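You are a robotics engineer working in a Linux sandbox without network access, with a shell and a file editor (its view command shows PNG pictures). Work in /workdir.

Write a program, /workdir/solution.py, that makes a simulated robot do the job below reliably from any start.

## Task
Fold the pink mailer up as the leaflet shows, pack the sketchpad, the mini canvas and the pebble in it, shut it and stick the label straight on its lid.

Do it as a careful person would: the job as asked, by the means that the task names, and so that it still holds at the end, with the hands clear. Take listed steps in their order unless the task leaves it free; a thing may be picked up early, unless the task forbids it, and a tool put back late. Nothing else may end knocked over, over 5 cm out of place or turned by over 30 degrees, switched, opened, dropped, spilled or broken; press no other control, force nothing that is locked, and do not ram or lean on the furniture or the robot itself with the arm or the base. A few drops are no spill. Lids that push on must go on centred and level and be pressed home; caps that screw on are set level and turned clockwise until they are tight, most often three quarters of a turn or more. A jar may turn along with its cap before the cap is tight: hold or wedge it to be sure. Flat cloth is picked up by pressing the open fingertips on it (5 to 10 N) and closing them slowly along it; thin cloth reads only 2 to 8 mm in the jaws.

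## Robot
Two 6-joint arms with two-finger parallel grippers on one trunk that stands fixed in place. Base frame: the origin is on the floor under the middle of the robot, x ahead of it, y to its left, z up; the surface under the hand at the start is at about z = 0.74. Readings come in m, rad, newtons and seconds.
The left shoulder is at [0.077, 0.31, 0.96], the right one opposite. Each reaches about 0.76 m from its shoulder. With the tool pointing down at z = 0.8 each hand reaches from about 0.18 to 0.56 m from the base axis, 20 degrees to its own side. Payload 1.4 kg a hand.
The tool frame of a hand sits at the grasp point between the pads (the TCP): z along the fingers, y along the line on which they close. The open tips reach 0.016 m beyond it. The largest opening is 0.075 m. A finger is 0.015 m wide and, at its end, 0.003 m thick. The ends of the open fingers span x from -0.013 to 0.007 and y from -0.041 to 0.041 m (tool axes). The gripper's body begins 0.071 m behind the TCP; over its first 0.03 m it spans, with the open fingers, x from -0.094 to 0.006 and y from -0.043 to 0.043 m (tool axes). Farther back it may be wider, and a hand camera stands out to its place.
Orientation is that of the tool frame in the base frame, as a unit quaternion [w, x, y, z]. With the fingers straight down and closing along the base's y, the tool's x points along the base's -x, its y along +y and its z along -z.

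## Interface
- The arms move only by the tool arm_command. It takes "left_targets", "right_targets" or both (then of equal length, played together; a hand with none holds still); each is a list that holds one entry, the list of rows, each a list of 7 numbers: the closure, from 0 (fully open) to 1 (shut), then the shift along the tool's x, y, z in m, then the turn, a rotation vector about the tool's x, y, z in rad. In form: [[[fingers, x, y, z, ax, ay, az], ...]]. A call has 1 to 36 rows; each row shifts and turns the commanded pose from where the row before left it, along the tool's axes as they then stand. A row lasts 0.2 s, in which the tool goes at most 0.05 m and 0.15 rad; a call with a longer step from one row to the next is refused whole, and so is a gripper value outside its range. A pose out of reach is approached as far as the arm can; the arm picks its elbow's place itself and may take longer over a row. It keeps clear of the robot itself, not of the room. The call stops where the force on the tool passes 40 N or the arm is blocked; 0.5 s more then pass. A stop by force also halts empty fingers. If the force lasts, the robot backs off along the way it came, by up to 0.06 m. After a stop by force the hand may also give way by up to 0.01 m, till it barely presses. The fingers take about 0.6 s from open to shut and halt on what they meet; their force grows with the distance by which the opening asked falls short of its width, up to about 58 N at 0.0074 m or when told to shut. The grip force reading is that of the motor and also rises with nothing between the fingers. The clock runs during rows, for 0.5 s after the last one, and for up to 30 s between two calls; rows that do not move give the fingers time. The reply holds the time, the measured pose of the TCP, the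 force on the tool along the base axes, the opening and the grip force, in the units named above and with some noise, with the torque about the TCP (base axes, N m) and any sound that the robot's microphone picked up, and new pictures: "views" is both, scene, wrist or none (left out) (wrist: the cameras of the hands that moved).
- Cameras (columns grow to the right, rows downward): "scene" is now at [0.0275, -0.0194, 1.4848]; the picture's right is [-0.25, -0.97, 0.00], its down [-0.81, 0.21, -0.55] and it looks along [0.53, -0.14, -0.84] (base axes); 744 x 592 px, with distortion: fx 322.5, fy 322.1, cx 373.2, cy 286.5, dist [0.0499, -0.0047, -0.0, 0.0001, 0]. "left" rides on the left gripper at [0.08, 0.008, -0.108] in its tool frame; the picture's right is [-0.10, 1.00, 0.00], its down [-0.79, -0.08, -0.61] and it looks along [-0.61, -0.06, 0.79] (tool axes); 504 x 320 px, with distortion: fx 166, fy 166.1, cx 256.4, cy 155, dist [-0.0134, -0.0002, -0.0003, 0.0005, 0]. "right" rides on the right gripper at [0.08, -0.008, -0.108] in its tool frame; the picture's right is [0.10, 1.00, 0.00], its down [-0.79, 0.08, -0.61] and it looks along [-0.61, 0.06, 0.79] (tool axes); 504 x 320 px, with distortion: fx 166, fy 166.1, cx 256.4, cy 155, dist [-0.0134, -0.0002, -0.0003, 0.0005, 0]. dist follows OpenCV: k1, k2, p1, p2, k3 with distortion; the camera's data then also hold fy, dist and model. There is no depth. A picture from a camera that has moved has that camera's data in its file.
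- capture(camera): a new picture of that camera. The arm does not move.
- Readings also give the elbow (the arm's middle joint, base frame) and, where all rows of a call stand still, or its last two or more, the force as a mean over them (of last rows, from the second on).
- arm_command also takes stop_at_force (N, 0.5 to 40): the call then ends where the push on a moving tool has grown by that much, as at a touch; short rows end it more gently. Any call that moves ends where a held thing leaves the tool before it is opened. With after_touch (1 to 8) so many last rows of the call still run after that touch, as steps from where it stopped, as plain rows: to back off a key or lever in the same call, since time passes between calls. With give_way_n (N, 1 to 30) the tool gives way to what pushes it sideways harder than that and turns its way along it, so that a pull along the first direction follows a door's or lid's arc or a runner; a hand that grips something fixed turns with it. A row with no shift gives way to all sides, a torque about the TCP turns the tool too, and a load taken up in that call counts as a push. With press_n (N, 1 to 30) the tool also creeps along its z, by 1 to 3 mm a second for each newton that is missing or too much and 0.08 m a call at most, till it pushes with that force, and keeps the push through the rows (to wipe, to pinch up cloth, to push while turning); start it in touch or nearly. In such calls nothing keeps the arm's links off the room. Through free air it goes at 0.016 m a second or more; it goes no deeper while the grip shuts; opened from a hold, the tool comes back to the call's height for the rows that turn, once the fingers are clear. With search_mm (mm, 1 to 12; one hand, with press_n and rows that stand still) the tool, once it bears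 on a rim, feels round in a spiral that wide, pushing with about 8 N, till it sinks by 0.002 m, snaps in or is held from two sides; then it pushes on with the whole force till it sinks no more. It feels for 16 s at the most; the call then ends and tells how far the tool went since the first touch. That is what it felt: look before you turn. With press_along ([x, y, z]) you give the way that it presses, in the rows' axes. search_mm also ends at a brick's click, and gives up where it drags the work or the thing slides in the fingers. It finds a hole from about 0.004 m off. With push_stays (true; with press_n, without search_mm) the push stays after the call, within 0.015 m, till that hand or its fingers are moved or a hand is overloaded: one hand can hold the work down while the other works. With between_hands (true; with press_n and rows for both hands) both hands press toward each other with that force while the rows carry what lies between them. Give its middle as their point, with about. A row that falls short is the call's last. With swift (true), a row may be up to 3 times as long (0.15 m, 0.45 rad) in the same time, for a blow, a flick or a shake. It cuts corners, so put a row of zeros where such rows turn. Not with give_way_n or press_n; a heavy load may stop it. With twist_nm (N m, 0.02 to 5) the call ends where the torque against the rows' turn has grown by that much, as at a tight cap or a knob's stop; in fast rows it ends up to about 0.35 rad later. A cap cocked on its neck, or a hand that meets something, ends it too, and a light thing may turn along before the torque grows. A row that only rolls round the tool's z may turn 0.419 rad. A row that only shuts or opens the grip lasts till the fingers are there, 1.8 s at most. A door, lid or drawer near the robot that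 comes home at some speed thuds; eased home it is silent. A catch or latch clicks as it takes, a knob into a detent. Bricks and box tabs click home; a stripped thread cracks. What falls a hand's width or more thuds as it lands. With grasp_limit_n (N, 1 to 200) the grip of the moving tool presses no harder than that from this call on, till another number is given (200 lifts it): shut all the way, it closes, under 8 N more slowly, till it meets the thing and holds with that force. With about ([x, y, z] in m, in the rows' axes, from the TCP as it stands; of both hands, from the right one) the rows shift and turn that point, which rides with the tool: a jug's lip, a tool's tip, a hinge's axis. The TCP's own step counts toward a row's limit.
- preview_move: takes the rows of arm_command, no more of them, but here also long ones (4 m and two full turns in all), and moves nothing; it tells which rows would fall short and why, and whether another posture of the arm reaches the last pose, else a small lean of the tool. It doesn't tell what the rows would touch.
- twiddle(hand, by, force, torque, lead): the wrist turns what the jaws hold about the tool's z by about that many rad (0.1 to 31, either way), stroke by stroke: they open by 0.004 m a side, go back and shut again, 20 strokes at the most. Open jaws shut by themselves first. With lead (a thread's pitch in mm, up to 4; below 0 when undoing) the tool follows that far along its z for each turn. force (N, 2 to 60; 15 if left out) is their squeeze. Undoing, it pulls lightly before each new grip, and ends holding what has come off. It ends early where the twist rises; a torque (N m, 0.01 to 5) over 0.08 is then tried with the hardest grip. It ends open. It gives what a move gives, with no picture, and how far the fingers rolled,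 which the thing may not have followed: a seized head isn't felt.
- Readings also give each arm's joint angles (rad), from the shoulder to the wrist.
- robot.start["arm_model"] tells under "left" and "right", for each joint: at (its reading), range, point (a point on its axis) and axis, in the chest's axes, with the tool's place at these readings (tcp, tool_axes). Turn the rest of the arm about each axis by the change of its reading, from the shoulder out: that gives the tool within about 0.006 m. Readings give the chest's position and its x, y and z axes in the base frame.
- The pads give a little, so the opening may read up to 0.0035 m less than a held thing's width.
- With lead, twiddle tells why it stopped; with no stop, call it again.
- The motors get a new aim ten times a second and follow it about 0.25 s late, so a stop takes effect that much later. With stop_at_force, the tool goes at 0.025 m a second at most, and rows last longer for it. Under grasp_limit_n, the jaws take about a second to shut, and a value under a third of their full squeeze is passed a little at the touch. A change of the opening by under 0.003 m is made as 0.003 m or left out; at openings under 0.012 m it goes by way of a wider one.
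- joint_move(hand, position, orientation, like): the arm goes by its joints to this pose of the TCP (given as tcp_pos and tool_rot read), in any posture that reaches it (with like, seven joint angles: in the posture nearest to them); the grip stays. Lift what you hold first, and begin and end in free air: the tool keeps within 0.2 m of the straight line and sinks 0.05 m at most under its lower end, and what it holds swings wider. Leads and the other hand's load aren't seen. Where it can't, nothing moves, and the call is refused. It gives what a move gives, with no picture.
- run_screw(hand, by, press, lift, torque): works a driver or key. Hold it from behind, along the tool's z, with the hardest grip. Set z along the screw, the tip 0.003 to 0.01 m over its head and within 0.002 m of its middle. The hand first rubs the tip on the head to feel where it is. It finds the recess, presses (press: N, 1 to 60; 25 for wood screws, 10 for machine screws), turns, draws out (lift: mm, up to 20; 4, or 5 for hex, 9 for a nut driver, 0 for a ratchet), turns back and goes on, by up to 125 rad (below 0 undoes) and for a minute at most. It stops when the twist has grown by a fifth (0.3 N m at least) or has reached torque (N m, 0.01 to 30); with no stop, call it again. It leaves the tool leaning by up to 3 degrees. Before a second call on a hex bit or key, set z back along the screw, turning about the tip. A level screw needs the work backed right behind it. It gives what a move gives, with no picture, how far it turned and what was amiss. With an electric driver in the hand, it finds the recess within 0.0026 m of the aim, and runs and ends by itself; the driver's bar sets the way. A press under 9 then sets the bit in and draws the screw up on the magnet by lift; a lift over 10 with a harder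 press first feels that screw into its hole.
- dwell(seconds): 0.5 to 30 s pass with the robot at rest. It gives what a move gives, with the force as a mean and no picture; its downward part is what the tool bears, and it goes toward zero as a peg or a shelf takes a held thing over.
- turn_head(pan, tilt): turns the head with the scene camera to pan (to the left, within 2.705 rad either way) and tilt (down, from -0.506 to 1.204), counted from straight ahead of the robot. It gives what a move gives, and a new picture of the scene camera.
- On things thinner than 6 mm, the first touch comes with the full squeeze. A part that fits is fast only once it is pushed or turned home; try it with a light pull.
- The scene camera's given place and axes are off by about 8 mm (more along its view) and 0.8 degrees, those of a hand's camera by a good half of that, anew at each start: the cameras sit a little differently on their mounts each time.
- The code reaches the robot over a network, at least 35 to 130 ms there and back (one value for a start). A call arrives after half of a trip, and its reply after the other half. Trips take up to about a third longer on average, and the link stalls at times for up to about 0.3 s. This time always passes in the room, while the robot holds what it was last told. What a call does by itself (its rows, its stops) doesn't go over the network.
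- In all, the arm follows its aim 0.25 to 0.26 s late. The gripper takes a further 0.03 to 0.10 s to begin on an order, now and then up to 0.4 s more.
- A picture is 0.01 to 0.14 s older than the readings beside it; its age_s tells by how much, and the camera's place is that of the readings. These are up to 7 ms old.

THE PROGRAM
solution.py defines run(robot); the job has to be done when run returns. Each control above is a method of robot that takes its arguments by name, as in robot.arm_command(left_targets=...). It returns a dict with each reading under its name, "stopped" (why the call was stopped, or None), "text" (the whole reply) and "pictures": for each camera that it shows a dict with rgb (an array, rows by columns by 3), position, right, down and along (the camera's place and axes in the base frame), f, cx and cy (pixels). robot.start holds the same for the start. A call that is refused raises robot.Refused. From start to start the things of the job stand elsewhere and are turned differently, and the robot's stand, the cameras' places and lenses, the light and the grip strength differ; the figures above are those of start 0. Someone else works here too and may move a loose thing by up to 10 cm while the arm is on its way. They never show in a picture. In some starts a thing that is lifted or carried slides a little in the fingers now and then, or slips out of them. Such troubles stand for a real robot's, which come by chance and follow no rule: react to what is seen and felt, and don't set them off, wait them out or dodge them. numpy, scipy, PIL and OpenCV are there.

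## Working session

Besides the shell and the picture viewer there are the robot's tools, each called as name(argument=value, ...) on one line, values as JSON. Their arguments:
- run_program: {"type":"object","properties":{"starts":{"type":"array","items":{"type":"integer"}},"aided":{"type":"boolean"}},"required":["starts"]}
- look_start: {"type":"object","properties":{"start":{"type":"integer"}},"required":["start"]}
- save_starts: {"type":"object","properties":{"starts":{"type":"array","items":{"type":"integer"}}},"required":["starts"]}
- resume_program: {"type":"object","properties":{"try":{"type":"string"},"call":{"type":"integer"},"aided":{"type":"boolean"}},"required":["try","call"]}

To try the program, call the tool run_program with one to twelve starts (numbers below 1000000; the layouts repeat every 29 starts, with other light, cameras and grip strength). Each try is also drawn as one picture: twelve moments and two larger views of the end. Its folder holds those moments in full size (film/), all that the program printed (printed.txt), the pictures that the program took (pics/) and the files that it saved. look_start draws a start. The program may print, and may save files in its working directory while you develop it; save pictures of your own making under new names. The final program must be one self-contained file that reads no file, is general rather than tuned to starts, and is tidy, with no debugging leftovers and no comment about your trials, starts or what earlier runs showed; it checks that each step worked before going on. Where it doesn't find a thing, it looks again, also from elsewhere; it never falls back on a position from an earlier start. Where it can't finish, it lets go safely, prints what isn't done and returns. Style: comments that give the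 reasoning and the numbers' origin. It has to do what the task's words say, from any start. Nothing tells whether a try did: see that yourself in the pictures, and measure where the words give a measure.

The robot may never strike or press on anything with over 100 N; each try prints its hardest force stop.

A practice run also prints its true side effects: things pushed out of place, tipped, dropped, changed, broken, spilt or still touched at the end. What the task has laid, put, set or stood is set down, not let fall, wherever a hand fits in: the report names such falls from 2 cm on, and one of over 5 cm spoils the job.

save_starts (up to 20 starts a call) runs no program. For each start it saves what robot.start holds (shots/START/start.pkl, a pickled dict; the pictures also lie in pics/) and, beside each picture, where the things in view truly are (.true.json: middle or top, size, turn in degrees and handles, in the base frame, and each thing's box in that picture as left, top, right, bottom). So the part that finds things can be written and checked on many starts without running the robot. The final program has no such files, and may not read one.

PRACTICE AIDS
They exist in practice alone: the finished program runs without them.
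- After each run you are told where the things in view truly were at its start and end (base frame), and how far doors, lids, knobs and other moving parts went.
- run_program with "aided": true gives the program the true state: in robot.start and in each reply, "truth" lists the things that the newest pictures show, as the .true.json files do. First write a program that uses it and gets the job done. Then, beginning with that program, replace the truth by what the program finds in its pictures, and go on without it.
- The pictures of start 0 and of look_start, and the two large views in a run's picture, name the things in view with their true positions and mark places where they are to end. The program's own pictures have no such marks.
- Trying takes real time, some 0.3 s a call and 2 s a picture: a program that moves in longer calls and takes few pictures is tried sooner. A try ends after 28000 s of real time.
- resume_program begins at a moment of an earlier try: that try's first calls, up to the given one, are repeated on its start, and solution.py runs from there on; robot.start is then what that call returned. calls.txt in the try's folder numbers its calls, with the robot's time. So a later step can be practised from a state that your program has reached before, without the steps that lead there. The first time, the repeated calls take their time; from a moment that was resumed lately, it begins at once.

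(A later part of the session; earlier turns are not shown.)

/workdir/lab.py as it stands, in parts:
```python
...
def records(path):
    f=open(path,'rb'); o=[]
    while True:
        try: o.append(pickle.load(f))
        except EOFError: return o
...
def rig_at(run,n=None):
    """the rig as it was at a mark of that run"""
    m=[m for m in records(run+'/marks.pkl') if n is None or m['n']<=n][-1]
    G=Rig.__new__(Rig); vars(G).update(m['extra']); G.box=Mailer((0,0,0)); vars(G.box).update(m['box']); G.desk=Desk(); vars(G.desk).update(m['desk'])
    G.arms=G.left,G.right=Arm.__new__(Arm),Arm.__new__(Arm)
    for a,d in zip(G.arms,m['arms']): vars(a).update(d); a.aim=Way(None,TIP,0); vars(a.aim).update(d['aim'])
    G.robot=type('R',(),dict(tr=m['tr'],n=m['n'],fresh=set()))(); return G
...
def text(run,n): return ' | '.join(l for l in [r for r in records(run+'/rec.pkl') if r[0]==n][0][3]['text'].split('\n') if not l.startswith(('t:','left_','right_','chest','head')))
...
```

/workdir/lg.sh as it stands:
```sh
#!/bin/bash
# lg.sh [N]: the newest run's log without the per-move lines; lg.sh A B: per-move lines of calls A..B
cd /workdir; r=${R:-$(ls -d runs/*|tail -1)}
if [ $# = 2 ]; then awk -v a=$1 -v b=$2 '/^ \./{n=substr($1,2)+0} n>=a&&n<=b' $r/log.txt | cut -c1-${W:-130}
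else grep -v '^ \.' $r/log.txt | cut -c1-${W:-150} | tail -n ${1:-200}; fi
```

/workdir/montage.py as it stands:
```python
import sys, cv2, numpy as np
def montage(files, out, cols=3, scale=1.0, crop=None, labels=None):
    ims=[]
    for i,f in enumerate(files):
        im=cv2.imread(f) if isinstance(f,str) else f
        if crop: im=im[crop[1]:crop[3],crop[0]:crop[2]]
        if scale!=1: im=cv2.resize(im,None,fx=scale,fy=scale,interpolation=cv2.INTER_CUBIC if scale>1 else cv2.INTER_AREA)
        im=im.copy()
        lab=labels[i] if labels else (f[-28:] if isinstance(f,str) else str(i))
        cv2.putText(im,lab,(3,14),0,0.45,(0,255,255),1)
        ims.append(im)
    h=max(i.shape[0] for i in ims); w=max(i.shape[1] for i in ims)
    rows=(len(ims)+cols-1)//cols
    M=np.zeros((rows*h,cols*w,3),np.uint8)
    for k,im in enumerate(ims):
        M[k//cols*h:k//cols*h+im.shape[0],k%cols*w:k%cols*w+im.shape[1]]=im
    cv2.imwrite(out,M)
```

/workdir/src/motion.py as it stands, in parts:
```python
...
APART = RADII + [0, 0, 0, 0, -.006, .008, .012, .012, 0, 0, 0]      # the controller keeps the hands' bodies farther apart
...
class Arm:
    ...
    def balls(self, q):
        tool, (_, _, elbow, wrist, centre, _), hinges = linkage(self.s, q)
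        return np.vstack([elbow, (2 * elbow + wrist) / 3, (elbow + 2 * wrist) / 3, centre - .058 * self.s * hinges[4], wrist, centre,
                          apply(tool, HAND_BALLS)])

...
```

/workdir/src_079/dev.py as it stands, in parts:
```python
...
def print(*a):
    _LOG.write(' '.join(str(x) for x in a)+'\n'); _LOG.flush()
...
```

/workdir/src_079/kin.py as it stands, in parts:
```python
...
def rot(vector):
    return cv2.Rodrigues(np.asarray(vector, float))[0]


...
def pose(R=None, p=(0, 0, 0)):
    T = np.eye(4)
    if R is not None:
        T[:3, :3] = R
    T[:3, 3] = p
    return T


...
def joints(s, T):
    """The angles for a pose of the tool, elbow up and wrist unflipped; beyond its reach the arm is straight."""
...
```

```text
truly, at the start (base frame, m): pink mailer middle [0.417, -0.184, 0.741], turned -61.0 degrees; sketchpad middle [0.384, 0.134, 0.754], turned -7.0 degrees; pink mailer inside top [0.421, -0.182, 0.743], turned -61.0 degrees; mini canvas middle [0.469, 0.167, 0.754], turned -91.0 degrees; pebble middle [0.463, 0.087, 0.755], turned 85.0 degrees; label middle [0.596, 0.116, 0.821], turned -95.0 degrees; pink mailer front wall middle [0.338, -0.227, 0.741], turned to 0.0 degrees (shut 90.0, open 0.0); pink mailer left front ear middle [0.283, -0.125, 0.741], turned to -0.0 degrees (shut 90.0, open 0.0); pink mailer left outer wall middle [0.357, -0.074, 0.741], turned to -0.0 degrees (shut 90.0, open 0.0); pink mailer left wall top middle [0.34, -0.044, 0.741], turned to 0.0 degrees (shut 90.0, open 0.0); pink mailer back wall middle [0.497, -0.14, 0.741], turned to -0.0 degrees (shut 90.0, open 0.0); pink mailer right front ear middle [0.395, -0.329, 0.741], turned to -0.0 degrees (shut 90.0, open 0.0); pink mailer left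 back ear middle [0.439, -0.039, 0.741], turned to 0.0 degrees (shut 90.0, open 0.0); pink mailer left inner wall middle [0.324, -0.014, 0.741], turned to 0.0 degrees (shut 90.0, open 0.0); pink mailer right outer wall middle [0.478, -0.293, 0.741], turned to -0.0 degrees (shut 90.0, open 0.0); pink mailer right wall top middle [0.494, -0.324, 0.741], turned to 0.0 degrees (shut 90.0, open 0.0)
truly, at the end (base frame, m): label middle [0.392, -0.125, 0.804], turned -110.0 degrees; folded white t-shirt middle [0.437, -0.67, 0.771], turned -89.0 degrees; folded teal t-shirt middle [0.447, -0.666, 0.75], turned -91.0 degrees; pink mailer right wall top middle [0.378, -0.196, 0.805], turned to 88.3 degrees (shut 90.0, open 0.0); pink mailer right outer wall middle [0.377, -0.199, 0.773], turned to 89.6 degrees (shut 90.0, open 0.0); pink mailer right inner wall middle [0.379, -0.192, 0.774], turned to 91.0 degrees (shut 90.0, open 0.0)
truly, parts that move: pink mailer front wall turns from 90 (shut) to 0 (open) degrees: 0 at the start, 0 to 92.3 on the way, 89.4 at the end; pink mailer left front ear turns from 90 (shut) to 0 (open) degrees: -0 at the start, -0 to 165.2 on the way, 89.5 at the end; pink mailer left outer wall turns from 90 (shut) to 0 (open) degrees: -0 at the start, -0.1 to 90 on the way, 89.6 at the end; pink mailer left wall top turns from 90 (shut) to 0 (open) degrees: 0 at the start, -0.5 to 105.8 on the way, 86.7 at the end; pink mailer back wall turns from 90 (shut) to 0 (open) degrees: -0 at the start, -0.2 to 92.3 on the way, 90.8 at the end; pink mailer right front ear turns from 90 (shut) to 0 (open) degrees: -0 at the start, -0 to 166.7 on the way, 89.5 at the end; pink mailer left back ear turns from 90 (shut) to 0 (open) degrees: 0 at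 the start, 0 to 168.4 on the way, 89.5 at the end; pink mailer left inner wall turns from 90 (shut) to 0 (open) degrees: 0 at the start, 0 to 106 on the way, 92.7 at the end

start 12: the program ran to its end; ended at 984 s after 418 calls; force stops 1, the hardest at 40 N; side effects: none; picture: runs/080_start12/film.png
truly, at the start (base frame, m): pink mailer middle [0.338, -0.216, 0.741], turned -108.0 degrees; sketchpad middle [0.298, 0.159, 0.754], turned 5.0 degrees; pink mailer inside top [0.342, -0.218, 0.743], turned -108.0 degrees; mini canvas middle [0.375, 0.208, 0.754], turned -79.0 degrees; pebble middle [0.384, 0.129, 0.755], turned 97.0 degrees; label middle [0.509, 0.184, 0.821], turned -83.0 degrees; pink mailer left front ear middle [0.29, -0.078, 0.741], turned to -0.0 degrees (shut 90.0, open 0.0); pink mailer left outer wall middle [0.377, -0.098, 0.741], turned to -0.0 degrees (shut 90.0, open 0.0); pink mailer front wall middle [0.252, -0.188, 0.741], turned to 0.0 degrees (shut 90.0, open 0.0); pink mailer left wall top middle [0.388, -0.064, 0.741], turned to 0.0 degrees (shut 90.0, open 0.0); pink mailer left inner wall middle [0.399, -0.032, 0.741], turned to 0.0 degrees (shut 90.0, open 0.0); pink mailer left back ear middle [0.459, -0.134, 0.741], turned to 0.0 degrees (shut 90.0, open 0.0); pink mailer back wall middle [0.424, -0.245, 0.741], turned to -0.0 degrees (shut 90.0, open 0.0); small grey board middle [0.439, 0.176, 0.743], turned -83.0 degrees; pink mailer right front ear middle [0.217, -0.299, 0.741], turned to -0.0 degrees (shut 90.0, open 0.0); pink mailer right outer wall middle [0.299, -0.335, 0.741], turned to -0.0 degrees (shut 90.0, open 0.0)
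truly, at the end (base frame, m): label middle [0.381, -0.112, 0.804], turned -110.0 degrees; folded white t-shirt middle [0.387, -0.67, 0.771], turned -89.0 degrees; folded teal t-shirt middle [0.397, -0.666, 0.75], turned -91.0 degrees; pink mailer right wall top middle [0.355, -0.181, 0.805], turned to 85.4 degrees (shut 90.0, open 0.0); pink mailer right outer wall middle [0.354, -0.184, 0.773], turned to 89.6 degrees (shut 90.0, open 0.0); pink mailer right inner wall middle [0.357, -0.177, 0.774], turned to 93.9 degrees (shut 90.0, open 0.0); small grey board middle [0.439, 0.176, 0.743], turned -83.0 degrees
truly, parts that move: pink mailer left front ear turns from 90 (shut) to 0 (open) degrees: -0 at the start, -0 to 167.8 on the way, 89.5 at the end; pink mailer left outer wall turns from 90 (shut) to 0 (open) degrees: -0 at the start, -0.1 to 90.1 on the way, 89.6 at the end; pink mailer front wall turns from 90 (shut) to 0 (open) degrees: 0 at the start, -0.4 to 92.3 on the way, 89.4 at the end; pink mailer left wall top turns from 90 (shut) to 0 (open) degrees: 0 at the start, -0.5 to 98.9 on the way, 81.5 at the end; pink mailer left inner wall turns from 90 (shut) to 0 (open) degrees: 0 at the start, 0 to 109.7 on the way, 97.8 at the end; pink mailer left back ear turns from 90 (shut) to 0 (open) degrees: 0 at the start, 0 to 167.3 on the way, 89.5 at the end; pink mailer back wall turns from 90 (shut) to 0 (open) degrees: -0 at the start, -0.3 to 92.3 on the way, 90.8 at the end; pink mailer right front ear turns from 90 (shut) to 0 (open) degrees: -0 at the start, -0 to 164.9 on the way, 89.5 at the end

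start 13: the program ran to its end; ended at 924 s after 380 calls; force stops 0; side effects: none; picture: runs/080_start13/film.png
truly, at the start (base frame, m): pink mailer middle [0.394, -0.259, 0.741], turned -72.0 degrees; sketchpad middle [0.404, 0.048, 0.754], turned -7.0 degrees; pink mailer inside top [0.398, -0.258, 0.743], turned -72.0 degrees; mini canvas middle [0.489, 0.082, 0.754], turned -91.0 degrees; pebble middle [0.482, 0.002, 0.755], turned 85.0 degrees; label middle [0.616, 0.031, 0.821], turned -95.0 degrees; pink mailer front wall middle [0.309, -0.287, 0.741], turned to 0.0 degrees (shut 90.0, open 0.0); pink mailer left front ear middle [0.273, -0.177, 0.741], turned to -0.0 degrees (shut 90.0, open 0.0); pink mailer right front ear middle [0.346, -0.398, 0.741], turned to -0.0 degrees (shut 90.0, open 0.0); pink mailer left outer wall middle [0.355, -0.141, 0.741], turned to -0.0 degrees (shut 90.0, open 0.0); pink mailer right outer wall middle [0.433, -0.378, 0.741], turned to -0.0 degrees (shut 90.0, open 0.0); pink mailer back wall middle [0.48, -0.231, 0.741], turned to -0.0 degrees (shut 90.0, open 0.0); pink mailer left wall top middle [0.344, -0.107, 0.741], turned to 0.0 degrees (shut 90.0, open 0.0); pink mailer right wall top middle [0.444, -0.411, 0.741], turned to 0.0 degrees (shut 90.0, open 0.0); pink mailer left back ear middle [0.443, -0.121, 0.741], turned to 0.0 degrees (shut 90.0, open 0.0); pink mailer right back ear middle [0.515, -0.342, 0.741], turned to 0.0 degrees (shut 90.0, open 0.0)
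truly, at the end (base frame, m): label middle [0.388, -0.149, 0.804], turned -109.0 degrees; pink mailer right wall top middle [0.376, -0.217, 0.805], turned to 86.1 degrees (shut 90.0, open 0.0); pink mailer right outer wall middle [0.376, -0.22, 0.773], turned to 89.6 degrees (shut 90.0, open 0.0); pink mailer right inner wall middle [0.377, -0.214, 0.774], turned to 93.2 degrees (shut 90.0, open 0.0); folded white t-shirt middle [0.437, -0.77, 0.771], turned -89.0 degrees; folded teal t-shirt middle [0.447, -0.766, 0.75], turned -91.0 degrees; pink mailer lid middle [0.397, -0.129, 0.802], turned to 91.5 degrees (shut 90.0, open 0.0); pink mailer front wall middle [0.338, -0.116, 0.773], turned to 89.4 degrees (shut 90.0, open 0.0)
truly, parts that move: pink mailer front wall turns from 90 (shut) to 0 (open) degrees: 0 at the start, 0 to 92.3 on the way, 89.4 at the end; pink mailer left front ear turns from 90 (shut) to 0 (open) degrees: -0 at the start, -0 to 167 on the way, 89.5 at the end; pink mailer right front ear turns from 90 (shut) to 0 (open) degrees: -0 at the start, -0 to 167.4 on the way, 89.5 at the end; pink mailer left outer wall turns from 90 (shut) to 0 (open) degrees: -0 at the start, -0.3 to 90.3 on the way, 89.6 at the end; pink mailer right outer wall turns from 90 (shut) to 0 (open) degrees: -0 at the start, -0.1 to 90 on the way, 89.6 at the end; pink mailer back wall turns from 90 (shut) to 0 (open) degrees: -0 at the start, -0.3 to 92.3 on the way, 90.8 at the end; pink mailer left wall top turns from 90 (shut) to 0 (open) degrees: 0 at the start, -0.4 to 99.2 on the way, 84.4 at the end; pink mailer right wall top turns from 90 (shut) to 0 (open) degrees: 0 at the start, -0.5 to 104 on the way, 86.1 at the end

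start 15: the program ran to its end; ended at 953 s after 393 calls; force stops 1, the hardest at 40 N; side effects: mailer right side is still touched; mailer right inner is still touched; picture: runs/080_start15/film.png
truly, at the start (base frame, m): pink mailer middle [0.407, -0.386, 0.741], turned -49.0 degrees; sketchpad middle [0.383, -0.055, 0.754], turned 70.0 degrees; pink mailer inside top [0.41, -0.383, 0.743], turned -49.0 degrees; mini canvas middle [0.37, 0.035, 0.754], turned -14.0 degrees; pebble middle [0.446, 0.011, 0.755], turned 162.0 degrees; label middle [0.449, 0.147, 0.821], turned -18.0 degrees; pink mailer left wall top middle [0.301, -0.266, 0.741], turned to 0.0 degrees (shut 90.0, open 0.0); pink mailer left inner wall middle [0.278, -0.24, 0.741], turned to 0.0 degrees (shut 90.0, open 0.0); pink mailer left outer wall middle [0.324, -0.292, 0.741], turned to -0.0 degrees (shut 90.0, open 0.0); pink mailer left front ear middle [0.263, -0.358, 0.741], turned to -0.0 degrees (shut 90.0, open 0.0); pink mailer left back ear middle [0.397, -0.24, 0.741], turned to 0.0 degrees (shut 90.0, open 0.0); pink mailer front wall middle [0.339, -0.446, 0.741], turned to 0.0 degrees (shut 90.0, open 0.0); pink mailer back wall middle [0.475, -0.326, 0.741], turned to -0.0 degrees (shut 90.0, open 0.0); label feeder middle [0.461, 0.186, 0.783], turned -18.0 degrees; pink mailer left lid wing middle [0.472, -0.188, 0.741], turned to 0.0 degrees (shut 90.0, open 0.0); pink mailer lid middle [0.541, -0.267, 0.741], turned to -0.0 degrees (shut 90.0, open 0.0)
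truly, at the end (base frame, m): pink mailer middle [0.423, -0.197, 0.743], turned -98.0 degrees; sketchpad middle [0.438, -0.167, 0.752], turned 82.0 degrees; pink mailer inside top [0.427, -0.198, 0.745], turned -98.0 degrees; mini canvas middle [0.45, -0.235, 0.753], turned -9.0 degrees; pebble middle [0.399, -0.227, 0.754], turned -177.0 degrees; label middle [0.451, 0.151, 0.821], turned -17.0 degrees; pink mailer right wall top middle [0.411, -0.284, 0.808], turned to 88.3 degrees (shut 90.0, open 0.0); pink mailer right outer wall middle [0.41, -0.289, 0.776], turned to 90.4 degrees (shut 90.0, open 0.0); pink mailer left lid wing middle [0.498, -0.099, 0.862], turned to 0.2 degrees (shut 90.0, open 0.0); pink mailer front wall middle [0.365, -0.188, 0.774], turned to 89.9 degrees (shut 90.0, open 0.0); pink mailer right lid wing middle [0.469, -0.308, 0.866], turned to -1.1 degrees (shut 90.0, open 0.0); pink mailer tuck flap middle [0.462, -0.199, 0.938], turned to 54.1 degrees (shut 90.0, open 0.0); pink mailer back wall middle [0.482, -0.205, 0.775], turned to 90.2 degrees (shut 90.0, open 0.0); pink mailer left wall top middle [0.436, -0.107, 0.805], turned to 85.4 degrees (shut 90.0, open 0.0); pink mailer lid middle [0.483, -0.204, 0.863], turned to -1.2 degrees (shut 90.0, open 0.0); pink mailer left outer wall middle [0.437, -0.104, 0.773], turned to 89.6 degrees (shut 90.0, open 0.0)
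truly, parts that move: pink mailer left wall top turns from 90 (shut) to 0 (open) degrees: 0 at the start, -0.7 to 98.9 on the way, 85.4 at the end; pink mailer left inner wall turns from 90 (shut) to 0 (open) degrees: 0 at the start, 0 to 110.6 on the way, 93.9 at the end; pink mailer left outer wall turns from 90 (shut) to 0 (open) degrees: -0 at the start, -0.1 to 90.3 on the way, 89.6 at the end; pink mailer left front ear turns from 90 (shut) to 0 (open) degrees: -0 at the start, -0 to 166.8 on the way, 89.5 at the end; pink mailer left back ear turns from 90 (shut) to 0 (open) degrees: 0 at the start, 0 to 167.3 on the way, 89.5 at the end; pink mailer front wall turns from 90 (shut) to 0 (open) degrees: 0 at the start, 0 to 92.3 on the way, 89.9 at the end; pink mailer back wall turns from 90 (shut) to 0 (open) degrees: -0 at the start, -0.5 to 92.3 on the way, 90.2 at the end; pink mailer left lid wing turns from 90 (shut) to 0 (open) degrees: 0 at the start, 0 to 0.3 on the way, 0.2 at the end

start 17: the program ran to its end; ended at 999 s after 423 calls; force stops 0; side effects: none; picture: runs/080_start17/film.png
truly, at the start (base frame, m): pink mailer middle [0.339, -0.27, 0.741], turned -105.0 degrees; sketchpad middle [0.344, 0.05, 0.754], turned 9.0 degrees; pink mailer inside top [0.343, -0.271, 0.743], turned -105.0 degrees; mini canvas middle [0.417, 0.105, 0.754], turned -75.0 degrees; pebble middle [0.432, 0.027, 0.755], turned 101.0 degrees; label middle [0.553, 0.091, 0.821], turned -79.0 degrees; pink mailer front wall middle [0.251, -0.247, 0.741], turned to -0.0 degrees (shut 90.0, open 0.0); pink mailer left front ear middle [0.282, -0.135, 0.741], turned to -0.0 degrees (shut 90.0, open 0.0); pink mailer left outer wall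 middle [0.37, -0.149, 0.741], turned to -0.0 degrees (shut 90.0, open 0.0); pink mailer back wall middle [0.426, -0.292, 0.741], turned to -0.0 degrees (shut 90.0, open 0.0); pink mailer right front ear middle [0.223, -0.36, 0.741], turned to -0.0 degrees (shut 90.0, open 0.0); pink mailer right outer wall middle [0.307, -0.391, 0.741], turned to -0.0 degrees (shut 90.0, open 0.0); pink mailer left wall top middle [0.379, -0.115, 0.741], turned to 0.0 degrees (shut 90.0, open 0.0); pink mailer left back ear middle [0.454, -0.18, 0.741], turned to 0.0 degrees (shut 90.0, open 0.0); pink mailer right wall top middle [0.298, -0.424, 0.741], turned to 0.0 degrees (shut 90.0, open 0.0); pink mailer right back ear middle [0.396, -0.405, 0.741], turned to 0.0 degrees (shut 90.0, open 0.0)
truly, at the end (base frame, m): label middle [0.371, -0.171, 0.804], turned -119.0 degrees; pink mailer right wall top middle [0.346, -0.237, 0.805], turned to 89.7 degrees (shut 90.0, open 0.0); pink mailer right outer wall middle [0.344, -0.24, 0.773], turned to 89.6 degrees (shut 90.0, open 0.0); pink mailer right inner wall middle [0.347, -0.233, 0.774], turned to 89.6 degrees (shut 90.0, open 0.0); pink mailer right lid wing middle [0.35, -0.23, 0.779], turned to 89.1 degrees (shut 90.0, open 0.0); folded white t-shirt middle [0.387, -0.77, 0.771], turned -89.0 degrees; folded teal t-shirt middle [0.397, -0.765, 0.75], turned -91.0 degrees; pink mailer lid middle [0.383, -0.154, 0.802], turned to 91.5 degrees (shut 90.0, open 0.0); pink mailer front wall middle [0.328, -0.13, 0.773], turned to 89.3 degrees (shut 90.0, open 0.0); pink mailer tuck flap middle [0.331, -0.131, 0.772], turned to 88.1 degrees (shut 90.0, open 0.0)
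truly, parts that move: pink mailer front wall turns from 90 (shut) to 0 (open) degrees: -0 at the start, -1.6 to 92.3 on the way, 89.3 at the end; pink mailer left front ear turns from 90 (shut) to 0 (open) degrees: -0 at the start, -0 to 165.6 on the way, 89.5 at the end; pink mailer left outer wall turns from 90 (shut) to 0 (open) degrees: -0 at the start, -0.1 to 90.2 on the way, 89.6 at the end; pink mailer back wall turns from 90 (shut) to 0 (open) degrees: -0 at the start, -0.5 to 92.2 on the way, 90.8 at the end; pink mailer right front ear turns from 90 (shut) to 0 (open) degrees: -0 at the start, -0 to 168.7 on the way, 89.5 at the end; pink mailer right outer wall turns from 90 (shut) to 0 (open) degrees: -0 at the start, -0.1 to 90 on the way, 89.6 at the end; pink mailer left wall top turns from 90 (shut) to 0 (open) degrees: 0 at the start, -0.5 to 98.6 on the way, 80.1 at the end; pink mailer left back ear turns from 90 (shut) to 0 (open) degrees: 0 at the start, 0 to 167.1 on the way, 89.5 at the end

start 19: the program ran to its end; ended at 946 s after 390 calls; force stops 0; side effects: none; picture: runs/080_start19/film.png
truly, at the start (base frame, m): pink mailer middle [0.381, -0.336, 0.741], turned -59.0 degrees; sketchpad middle [0.338, 0.027, 0.754], turned 12.0 degrees; pink mailer inside top [0.384, -0.334, 0.743], turned -59.0 degrees; mini canvas middle [0.408, 0.086, 0.754], turned -72.0 degrees; pebble middle [0.427, 0.008, 0.755], turned 104.0 degrees; label middle [0.545, 0.078, 0.821], turned -76.0 degrees; pink mailer left outer wall middle [0.317, -0.229, 0.741], turned to -0.0 degrees (shut 90.0, open 0.0); pink mailer left wall top middle [0.299, -0.199, 0.741], turned to 0.0 degrees (shut 90.0, open 0.0); pink mailer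 left front ear middle [0.245, -0.282, 0.741], turned to -0.0 degrees (shut 90.0, open 0.0); pink mailer left inner wall middle [0.281, -0.169, 0.741], turned to 0.0 degrees (shut 90.0, open 0.0); pink mailer left back ear middle [0.398, -0.19, 0.741], turned to 0.0 degrees (shut 90.0, open 0.0); pink mailer front wall middle [0.303, -0.382, 0.741], turned to 0.0 degrees (shut 90.0, open 0.0); pink mailer back wall middle [0.459, -0.289, 0.741], turned to -0.0 degrees (shut 90.0, open 0.0); pink mailer left lid wing middle [0.481, -0.153, 0.741], turned to 0.0 degrees (shut 90.0, open 0.0); pink mailer right front ear middle [0.364, -0.481, 0.741], turned to -0.0 degrees (shut 90.0, open 0.0); pink mailer lid middle [0.535, -0.244, 0.741], turned to -0.0 degrees (shut 90.0, open 0.0)
truly, at the end (base frame, m): label middle [0.393, -0.207, 0.804], turned -117.0 degrees; pink mailer right wall top middle [0.368, -0.276, 0.805], turned to 87.3 degrees (shut 90.0, open 0.0); pink mailer right outer wall middle [0.366, -0.279, 0.773], turned to 89.6 degrees (shut 90.0, open 0.0); pink mailer right inner wall middle [0.369, -0.272, 0.774], turned to 92.0 degrees (shut 90.0, open 0.0); folded white t-shirt middle [0.387, -0.77, 0.771], turned -89.0 degrees; pink mailer lid middle [0.405, -0.193, 0.802], turned to 91.5 degrees (shut 90.0, open 0.0); folded teal t-shirt middle [0.397, -0.766, 0.75], turned -91.0 degrees; pink mailer front wall middle [0.35, -0.169, 0.773], turned to 89.3 degrees (shut 90.0, open 0.0); pink mailer back wall middle [0.458, -0.217, 0.773], turned to 90.8 degrees (shut 90.0, open 0.0)
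truly, parts that move: pink mailer left outer wall turns from 90 (shut) to 0 (open) degrees: -0 at the start, -0.1 to 90.2 on the way, 89.6 at the end; pink mailer left wall top turns from 90 (shut) to 0 (open) degrees: 0 at the start, -0.5 to 109.8 on the way, 87.2 at the end; pink mailer left front ear turns from 90 (shut) to 0 (open) degrees: -0 at the start, -0 to 165.1 on the way, 89.5 at the end; pink mailer left inner wall turns from 90 (shut) to 0 (open) degrees: 0 at the start, 0 to 107.8 on the way, 92.2 at the end; pink mailer left back ear turns from 90 (shut) to 0 (open) degrees: 0 at the start, 0 to 167.6 on the way, 89.5 at the end; pink mailer front wall turns from 90 (shut) to 0 (open) degrees: 0 at the start, 0 to 92.3 on the way, 89.3 at the end; pink mailer back wall turns from 90 (shut) to 0 (open) degrees: -0 at the start, -0.5 to 92.3 on the way, 90.8 at the end; pink mailer left lid wing turns from 90 (shut) to 0 (open) degrees: 0 at the start, 0 to 170.9 on the way, 94.7 at the end
```

```bash
cd /workdir; cat > tr.sh <<'EOF'
#!/bin/bash
# tr.sh RUN: the troubles of each start of a run
for r in $(ls -d /workdir/runs/$1_start* | sort -V); do echo "--- ${r##*_}: $(awk '/^ \./{n=substr($1,2)+0} /^(look|find|>|==| \.|flat|stroke|bend|one|two|shut [A-Za-z=0-9 ]*dm|packed|label flat|ROUTE)/{ if($0~/BAD/) printf "BAD@%d; ",n; if($0~/^ROUTE/) printf "R%s@%d; ",$4,n; if($0~/SLACK/) printf "S(%s)@%d; ",$2,n; next} / dm\[/{next} {printf "%d %s; ",n,substr($0,1,'${W:-90}')}' $r/log.txt)"; done
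EOF
chmod +x tr.sh; ./tr.sh 080
```

```text
--- start0: R-5@193; S(hold_there)@279; BAD@345; 345 shutting the lid: the mailer is not as it was thought to be; 364 raising the lid again: no room to raise lid: a joint ends; 368 raising the lid again: no room to raise lid: a joint ends; 373 raising the lid again: no room to raise lid: a joint ends; 
--- start1: R-7@205; S(hold_there)@294; 390 the label is 5 mm from its place and turned by 3 degrees; 393 done; 
--- start3: 23 creasing the blank: stopped in row 12 (right hand): the force on the tool passed its limit; 188 locking the left side: out of reach; BAD@229; 229 locking the left side: the mailer is not as it was thought to be; BAD@258; 258 locking the left side: the mailer is not as it was thought to be; 
--- start4: S(bring_there)@164; S(bring_there)@164; S(roll_side)@218; BAD@221; 221 locking the left side: the mailer is not as it was thought to be; S(bring_there)@229; S(bring_there)@229; S(roll_side)@253; S(roll_side)@264; S(roll_side)@274; 284 locking the left side: no room to roll side: the other arm; BAD@311; 311 locking the left side: the mailer is not as it was thought to be; R-4@356; 429 packing the sketchpad: stopped in row 4 (left hand): the held thing left the tool; the com; 
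--- start6: 123 raising the left flap: out of reach; 124   letting go: out of reach; S(roll_side)@210; 217 locking the left side: out of reach; R-6@260; 313 packing the sketchpad: the sketchpad is not in the jaws; 352 packing the mini canvas: stopped in row 4 (left hand): the held thing left the tool; the c; 
--- start10: 56 creasing the blank: stopped in row 5 (right hand): the force on the tool passed its limit ; BAD@192; 192 locking the left side: the mailer is not as it was thought to be; S(roll_side)@231; R-4@260; 448 the label is 3 mm from its place and turned by 2 degrees; 451 done; 
--- start11: R-8@197; R-14@306; 383 the label is 5 mm from its place and turned by -5 degrees; 386 done; 
--- start12: R-5@203; 286 packing the pebble: stopped in row 4 (left hand): the held thing left the tool; the comman; 404 pressing the label on: stopped in row 6 (right hand): the force on the tool passed its lim; 415 the label is 1 mm from its place and turned by 3 degrees; 418 done; 
--- start13: R-6@201; 377 the label is 4 mm from its place and turned by -5 degrees; 380 done; 
--- start15: 17 creasing the blank: stopped in row 11 (right hand): the arm was blocked (hand on something; 67 creasing the blank: stopped in row 6 (right hand): the force on the tool passed its limit ; BAD@209; S(capture)@224; BAD@234; 234 locking the left side: the mailer is not as it was thought to be; R-7@279; 393 folding the wings: no room to fold wing: out of reach; 
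--- start17: S(hold_there)@332; 420 the label is 3 mm from its place and turned by -5 degrees; 423 done; 
--- start19: R-5@205; 387 the label is 5 mm from its place and turned by -3 degrees; 390 done; 
```

```bash
cd /workdir; R=runs/080_start4 W=170 ./lg.sh 412 432; echo; R=runs/080_start6 W=170 ./lg.sh 305 314;  R=runs/080_start6 W=170 ./lg.sh 346 353; echo; R=runs/080_start12 W=170 ./lg.sh 281 287
```

```text
 .412 l [-253 -247 38] e [3 -6 -3] [-1 -1 0] F [-1 1 -0] g51.7/9 
 .413 l [-254 -246 8] e [1 -1 1] [-0 0 -0] F [-0 0 2] g51.7/9 
 .414 l [-251 -252 1] e [4 -7 -6] [-2 -1 -0] F [-1 0 -1] g60.7/0 
 .415 l [-260 -247 120] e [-5 -2 3] [0 0 0] F [1 -1 -0] g60.7/0 
== packing the sketchpad | call 415 t 975 real 1498 [431 -113 -134]
> bring_there (0.425 -0.11 -134) ease 0.39 the table's edge 
> carry R 1 -30 (0.425 -0.11 -134) ease 0.39 the table's edge 
 .416 l [-298 -560 228] e [-1 2 -2] [0 -0 -0] F [1 -1 0] g60.7/0 
 .417 r [92 -23 110] e [2 -1 -0] [-0 -0 -0] F [0 -0 0] g44.9/0 
look418 r  258/35 dm[0 -1 0] d[1 -1 0] h[0 0 -0]0.3 lid=-2(-1) Rw=-1(-1)
 .419 r [93 -22 40] e [4 -0 0] [-0 -0 0] F [-0 -1 1] g8.8/50 
 .420 r [90 -23 40] e [0 -1 0] [-0 -0 -0] F [-0 0 -0] g8.8/50 
 .421 r [91 -30 40] e [-0 1 0] [0 -0 -0] F [-1 1 0] g8.8/50 
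 .422 r [91 -21 122] e [2 1 2] [0 -0 -0] F [1 0 -1] g35.0/0 
> pack L sketchpad 0 30 
 .423 r [410 127 234] e [1 4 4] [1 -0 0] F [-0 2 0] g35.0/0 
 .424 l [-252 -244 64] e [2 -1 -2] [-1 -1 0] F [0 1 -0] g74.8/0 
find 425 sketchpad 1.22 [438 240 756] -91 err[-10 -2]1
 .426 l [-258 -240 26] e [2 -3 -2] [-0 -0 -0] F [-0 0 1] g74.8/0 
 .427 l [-259 -239 6] e [3 -5 -2] [-1 -1 -0] F [1 -1 1] g74.8/0 
 .428 l [-261 -236 6] e [1 -2 -1] [-0 -0 -0] F [1 0 0] g51.7/12 
 .429 l [-260 -233 119] e [0 0 0] [0 0 0] F [-1 0 -1] g43.6/0 stopped in row 4 (left hand): the held thing left the tool; the commanded pose is now the measured one
packing the sketchpad: stopped in row 4 (left hand): the held thing left the tool; the commanded pose is now the measured one
== looking round | call 429 t 1011 real 1528 [427 -111 -134]

 .305 r [89 -22 40] e [-0 -0 0] [-0 -0 -0] F [-1 -0 3] g8.9/61 
 .306 r [-3 -82 42] e [-2 4 2] [-0 -0 -0] F [1 -1 1] g8.9/60 
 .307 r [86 -19 123] e [-3 3 3] [-0 0 -0] F [0 1 -0] g34.8/0 
> bring 205 44 ease 0.97 other things 
 .308 r [436 89 234] e [-4 1 4] [1 0 -0] F [-1 -2 -1] g34.8/0 
 .309 l [-445 27 77] e [-1 3 4] [0 0 -0] F [-1 0 -0] g75.0/0 
find 310 sketchpad 1.19 [666 284 762] 32 err[-8 4]-1
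 .311 l [-441 4 29] e [4 -1 -6] [-1 -0 -0] F [-1 2 -1] g75.0/0 
 .312 l [-448 8 23] e [1 2 4] [0 0 -0] F [1 -1 0] g75.0/0 
 .313 l [-450 10 23] e [-1 4 4] [1 1 -0] F [0 0 1] g0.1/0 
packing the sketchpad: the sketchpad is not in the jaws
== looking round | call 313 t 756 real 1177 [408 -79 -125]
 .314 l [-447 -30 49] e [2 -4 -9] [-1 -1 -0] F [-2 1 -1] g20.1/0 
 .347 l [-357 15 73] e [1 -1 1] [-0 0 0] F [0 -0 1] g75.0/0 
find 348 mini canvas 0.75 [626 205 762] -52 err[-3 5]-1
 .349 l [-362 0 34] e [-0 -1 -1] [0 0 0] F [-0 -0 0] g75.0/0 
 .350 l [-359 -0 12] e [3 -3 -1] [-0 -0 -0] F [1 -2 0] g75.0/0 
 .351 l [-358 1 10] e [4 -2 -3] [-0 -0 -0] F [-0 1 1] g49.6/10 
 .352 l [-361 3 127] e [0 0 0] [0 0 0] F [2 -2 -1] g19.5/0 stopped in row 4 (left hand): the held thing left the tool; the commanded pose is now the measured one
packing the mini canvas: stopped in row 4 (left hand): the held thing left the tool; the commanded pose is now the measured one
== looking round | call 352 t 833 real 1267 [411 -83 -125]

 .282 l [-197 -143 32] e [-0 -1 -1] [-0 -0 0] F [0 0 1] g74.9/0 
 .283 l [-196 -141 11] e [1 -1 -1] [-0 -0 -0] F [1 -0 0] g74.9/0 
 .284 l [-196 -142 9] e [2 -2 -2] [-0 -0 -0] F [0 -1 0] g50.7/14 
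 .285 l [-197 -142 120] e [-0 -0 -1] [-0 -0 -0] F [-1 1 -1] g50.7/14 
 .286 l [-168 -116 136] e [0 0 0] [0 0 0] F [1 1 -1] g27.3/0 heard: thud stopped in row 4 (left hand): the held thing left the tool; the commanded pose is now the measure
packing the pebble: stopped in row 4 (left hand): the held thing left the tool; the commanded pose is now the measured one
== looking round | call 286 t 666 real 1016 [383 -110 -126]
 .287 l [-180 -122 185] e [-1 -1 -0] [-0 -0 0] F [1 -1 -1] g48.0/0 
```

View /workdir/runs/080_start4/film.png

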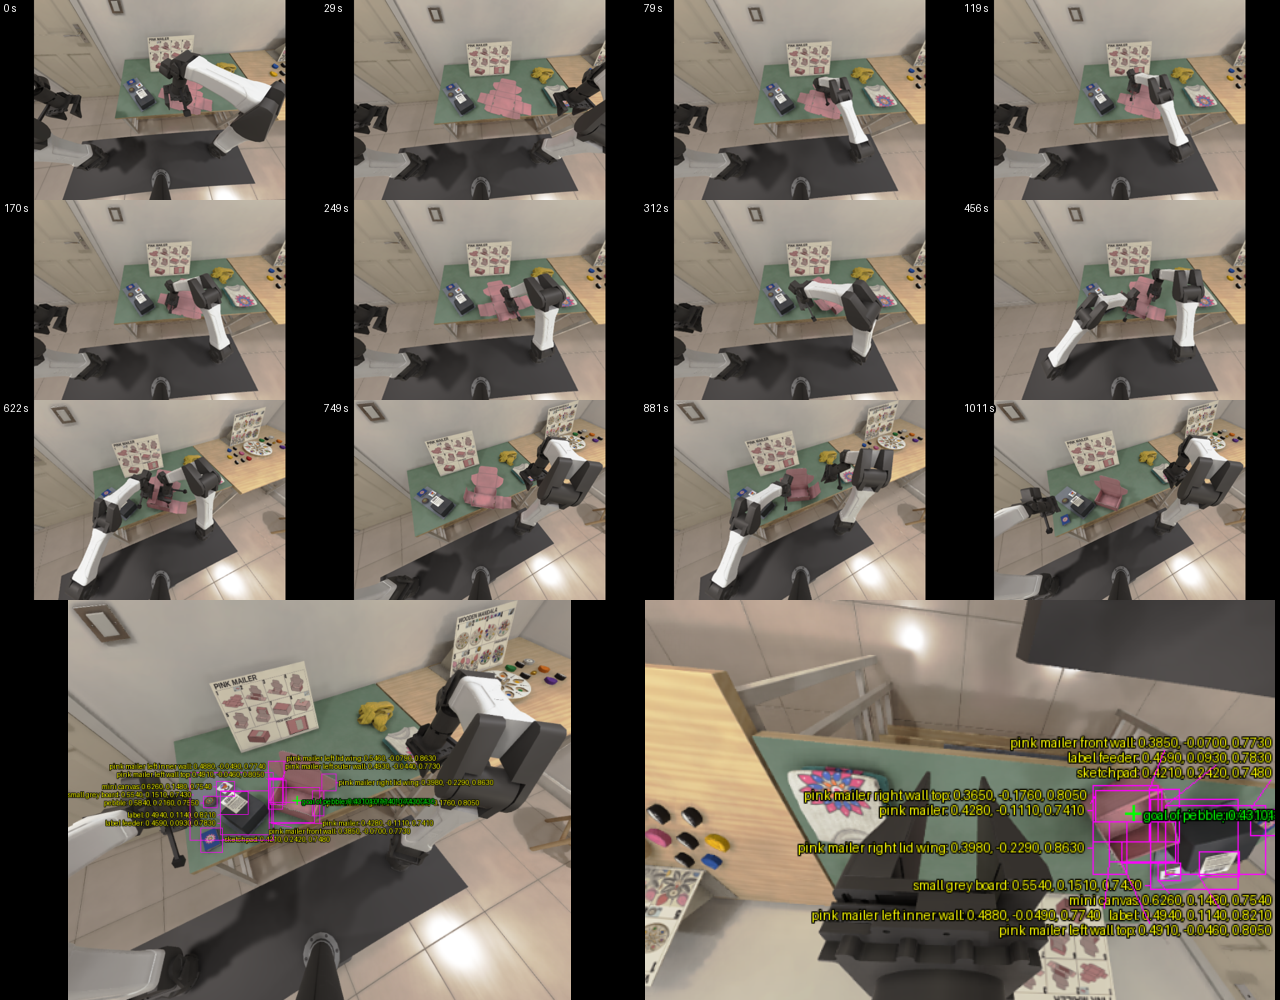

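```bash
cd /workdir; R=runs/080_start3 W=190 ./lg.sh 174 189; echo; R=runs/080_start6 W=190 ./lg.sh 121 124;  R=runs/080_start6 W=190 ./lg.sh 208 217; python3 - <<'EOF'
from lab import *
for r,n in (('runs/080_start3',188),('runs/080_start6',123),('runs/080_start6',217)): print(text(r,n)[:420]); d=[x for x in records(r+'/rec.pkl') if x[0]==n][0][3]; print(np.array(d['left_joint angles']),np.array(d['right_joint angles']))
EOF
```

```text
 .174 l [-86 20 37] e [5 -1 1] [-0 -1 -1] F [1 2 11] g2.0/58 stops so far: 1, the hardest at 40 N
> capture R 1 3 ease 0.50 the other arm 
 .175 r [94 -19 131] e [1 0 2] [0 0 0] F [-1 1 -1] g33.0/0 stops so far: 1, the hardest at 40 N
 .176 r [97 -96 97] e [5 -2 -2] [-0 -1 0] F [0 0 0] g71.1/0 stops so far: 1, the hardest at 40 N
look177 r  204/33 dm[1 3 -0] d[-3 -5 6] h[-1 -0 0]0.4 front=44(45) back=86(87) Rfe=85(86) Rbe=86
 .178 r [96 -97 69] e [4 -1 0] [-0 -1 0] F [-1 -0 1] g71.1/0 stops so far: 1, the hardest at 40 N
 .179 r [89 -30 60] e [-2 3 -0] [1 0 0] F [0 -2 7] g71.1/0 stops so far: 1, the hardest at 40 N
one Li=12 Lt=55 Rfe=93 dm[-1 -3 0] 
 .181 r [88 4 60] e [-4 5 -2] [1 1 0] F [1 3 15] g74.5/0 stops so far: 1, the hardest at 40 N
two Li=12 Lt=55 Rfe=93 dm[-1 -3 0] 
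> roll_side L -1 -25 44 44 ease 0.48 the other arm 
 .183 l [-92 -42 100] e [1 -2 -2] [-0 -0 0] F [1 1 -0] g31.9/0 stops so far: 1, the hardest at 40 N
 .184 l [-172 -16 87] e [1 -1 2] [-0 -0 0] F [0 -2 -0] g39.8/0 stops so far: 1, the hardest at 40 N
look185 l  247/73 dm[-2 -4 0] d[-4 -6 1] h[-1 0 -2]0.4 front=94(92) back=83(84) lid=-1 Lo=18(17) Lt=49(55) Li=18(12)
 .186 r [81 2 61] e [-4 12 -1] [2 2 0] F [-1 4 16] g74.8/0 stops so far: 1, the hardest at 40 N
 .187 l [-154 -18 46] e [-1 -3 -4] [-0 0 -0] F [0 -2 0] g0.0/42 stops so far: 1, the hardest at 40 N
 .188 l [-78 -17 37] e [0 0 0] [0 0 0] F [0 -3 7] g35.6/1 stops so far: 1, the hardest at 40 N
locking the left side: out of reach
== looking round | call 188 t 468 real 754 [379 -225 -128]
 .189 l [-79 -51 56] e [3 -12 -26] [-4 1 0] F [1 3 1] g55.7/0 stops so far: 1, the hardest at 40 N

 .121 l [-246 -2 78] e [-3 -2 -1] [-0 0 0] F [-0 0 1] g35.2/0 
look122 l  225/31 dm[2 -7 -0] d[-1 -9 1] h[-1 -0 -1]0.2 Lo=1 Li=19(20)
 .123 l [-43 -1 125] e [0 0 0] [0 0 0] F [-2 0 1] g35.2/1 
raising the left flap: out of reach
== looking round | call 123 t 317 real 493 [461 -190 -67]
 .124 l [-43 -2 125] e [0 0 0] [0 0 0] F [-1 0 1] g55.2/0 
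  letting go: out of reach
 .208 r [89 -34 63] e [-2 -1 2] [-0 -0 0] F [1 -3 11] g70.9/0 
one Li=10 Lt=52 Rfe=97 dm[-2 -1 1] 
 .210 r [88 -0 62] e [-3 1 1] [-1 1 0] F [-1 3 20] g74.2/0 
two Li=10 Lt=52 Rfe=97 dm[-2 -1 1] 
> roll_side L -1 -25 36 16 ease -0.05 other things SLACK
 .212 l [-93 -29 111] e [-1 -1 -1] [0 -0 0] F [0 2 -0] g31.9/0 
 .213 l [-176 -15 86] e [-3 0 1] [0 0 0] F [2 -3 -0] g39.9/0 
look214 l  268/63 dm[-3 -3 -1] d[-4 -4 0] h[-1 -1 -2]0.5 front=92(92) back=84(86) lid=1 Lo=25(25) Lt=48(52) Li=15(11) Rfe=86(97)
 .215 r [84 1 63] e [-3 6 1] [0 1 0] F [1 4 18] g74.5/0 
 .216 l [-155 -16 50] e [-2 -1 0] [-0 0 0] F [-1 -2 -0] g0.0/46 
 .217 l [-79 -17 67] e [0 0 0] [0 0 0] F [-2 -7 16] g35.5/0 
locking the left side: out of reach
== looking round | call 217 t 533 real 826 [390 -181 -132]
left hand out of reach, approached as far as the arm can: row 17 (row 17: the arm would meet the other arm; short by 0.004 m and 0.035 rad) | left joints allow a turn about the tool's z of: [0.0, -1.745] | stops so far: 1, the hardest at 40 N
[0.91 1.11 0.   0.9  0.67 1.62 0.21] [ 0.15  0.22  0.    2.27  0.56  1.56 -0.83]
left hand out of reach, approached as far as the arm can: row 26 (row 26: the arm would meet the other arm; short by 0.006 m and 0.017 rad) | left joints allow a turn about the tool's z of: [0.0, -0.698]
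[0.93 0.78 0.   1.29 0.44 2.   1.24] [ 0.11  1.09  0.    1.09  1.06  1.31 -0.34]
left hand out of reach, approached as far as the arm can: row 18 (row 18: the arm would meet the other arm; short by 0.004 m and 0.035 rad) | left joints allow a turn about the tool's z of: [0.0, -2.094]
[0.82 0.95 0.   1.07 0.66 1.53 0.02] [ 0.28  0.33  0.    2.13  0.64  1.54 -0.63]
```

```bash
cd /workdir; cat >> lab.py <<'EOF'
def commands(run,n):
    """the commanded poses (left, right) at each row of call n, from the last mark before it"""
    G=rig_at(run,n-1); T={a.side:a.told for a in G.arms}; out=[]
    for k,name,kw,d in records(run+'/rec.pkl'):
        if not G.robot.n<k<=n: continue
        if name=='joint_move':
            w,x,y,z=kw['orientation']; T[kw['hand']]=pose(Rotation.from_quat([x,y,z,w]).as_matrix(),kw['position'])
        if name=='arm_command':
            rows={s:kw[s+'_targets'][0] for s in T if s+'_targets' in kw}; out=[]
            for i in range(len(list(rows.values())[0])):
                for s in rows: r=rows[s][i]; T[s]=T[s]@pose(rot(r[4:]),r[1:4])
                out.append((T['left'],T['right']))
    return G,out
EOF
cat > t1.py <<'EOF'
from lab import *
for r,n,row in (('runs/080_start3',188,17),('runs/080_start6',123,26),('runs/080_start6',217,18)):
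    recs=records(r+'/rec.pkl'); d={x[0]:x[3] for x in recs}; G,C=commands(r,n); print(r,n,'rows',len(C),'dt %.1f'%(d[n]['t']-d[n-1]['t']))
    for i in range(row-3,min(len(C),row+3)):
        L,R=C[i]; a,b=G.left.balls(joints(-1,L)),G.right.balls(joints(1,R)); D=cdist(a,b)-APART[:,None]-APART
        k=np.argsort(D.ravel())[:3]; print('  ',i+1,[(divmod(int(x),11),round(1000*D.ravel()[x])) for x in k])
EOF
python3 t1.py; grep -h "would meet the other" runs/0[6-8]*/log.txt | wc -l; grep -B8 "^ .123 " runs/080_start6/log.txt | grep "^>"
```

```text
runs/080_start3 188 rows 21 dt 3.9
   15 [((7, 7), 16), ((7, 6), 28), ((6, 7), 31)]
   16 [((7, 7), 12), ((6, 7), 21), ((6, 6), 26)]
   17 [((7, 7), 8), ((6, 7), 10), ((3, 3), 14)]
   18 [((6, 7), 16), ((7, 7), 17), ((3, 3), 24)]
   19 [((6, 7), 18), ((7, 7), 21), ((3, 3), 29)]
   20 [((6, 7), 18), ((7, 7), 21), ((3, 3), 29)]
0
> hold_base R 0.04 0 (15 0) 
> hook_flap L -1 -32 ease 0.98 other things Traceback (most recent call last):
  File "/workdir/t1.py", line 3, in <module>
    recs=records(r+'/rec.pkl'); d={x[0]:x[3] for x in recs}; G,C=commands(r,n); print(r,n,'rows',len(C),'dt %.1f'%(d[n]['t']-d[n-1]['t']))
                                                                                                                             ~~~~~~^^^^^
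KeyError: 't'
```

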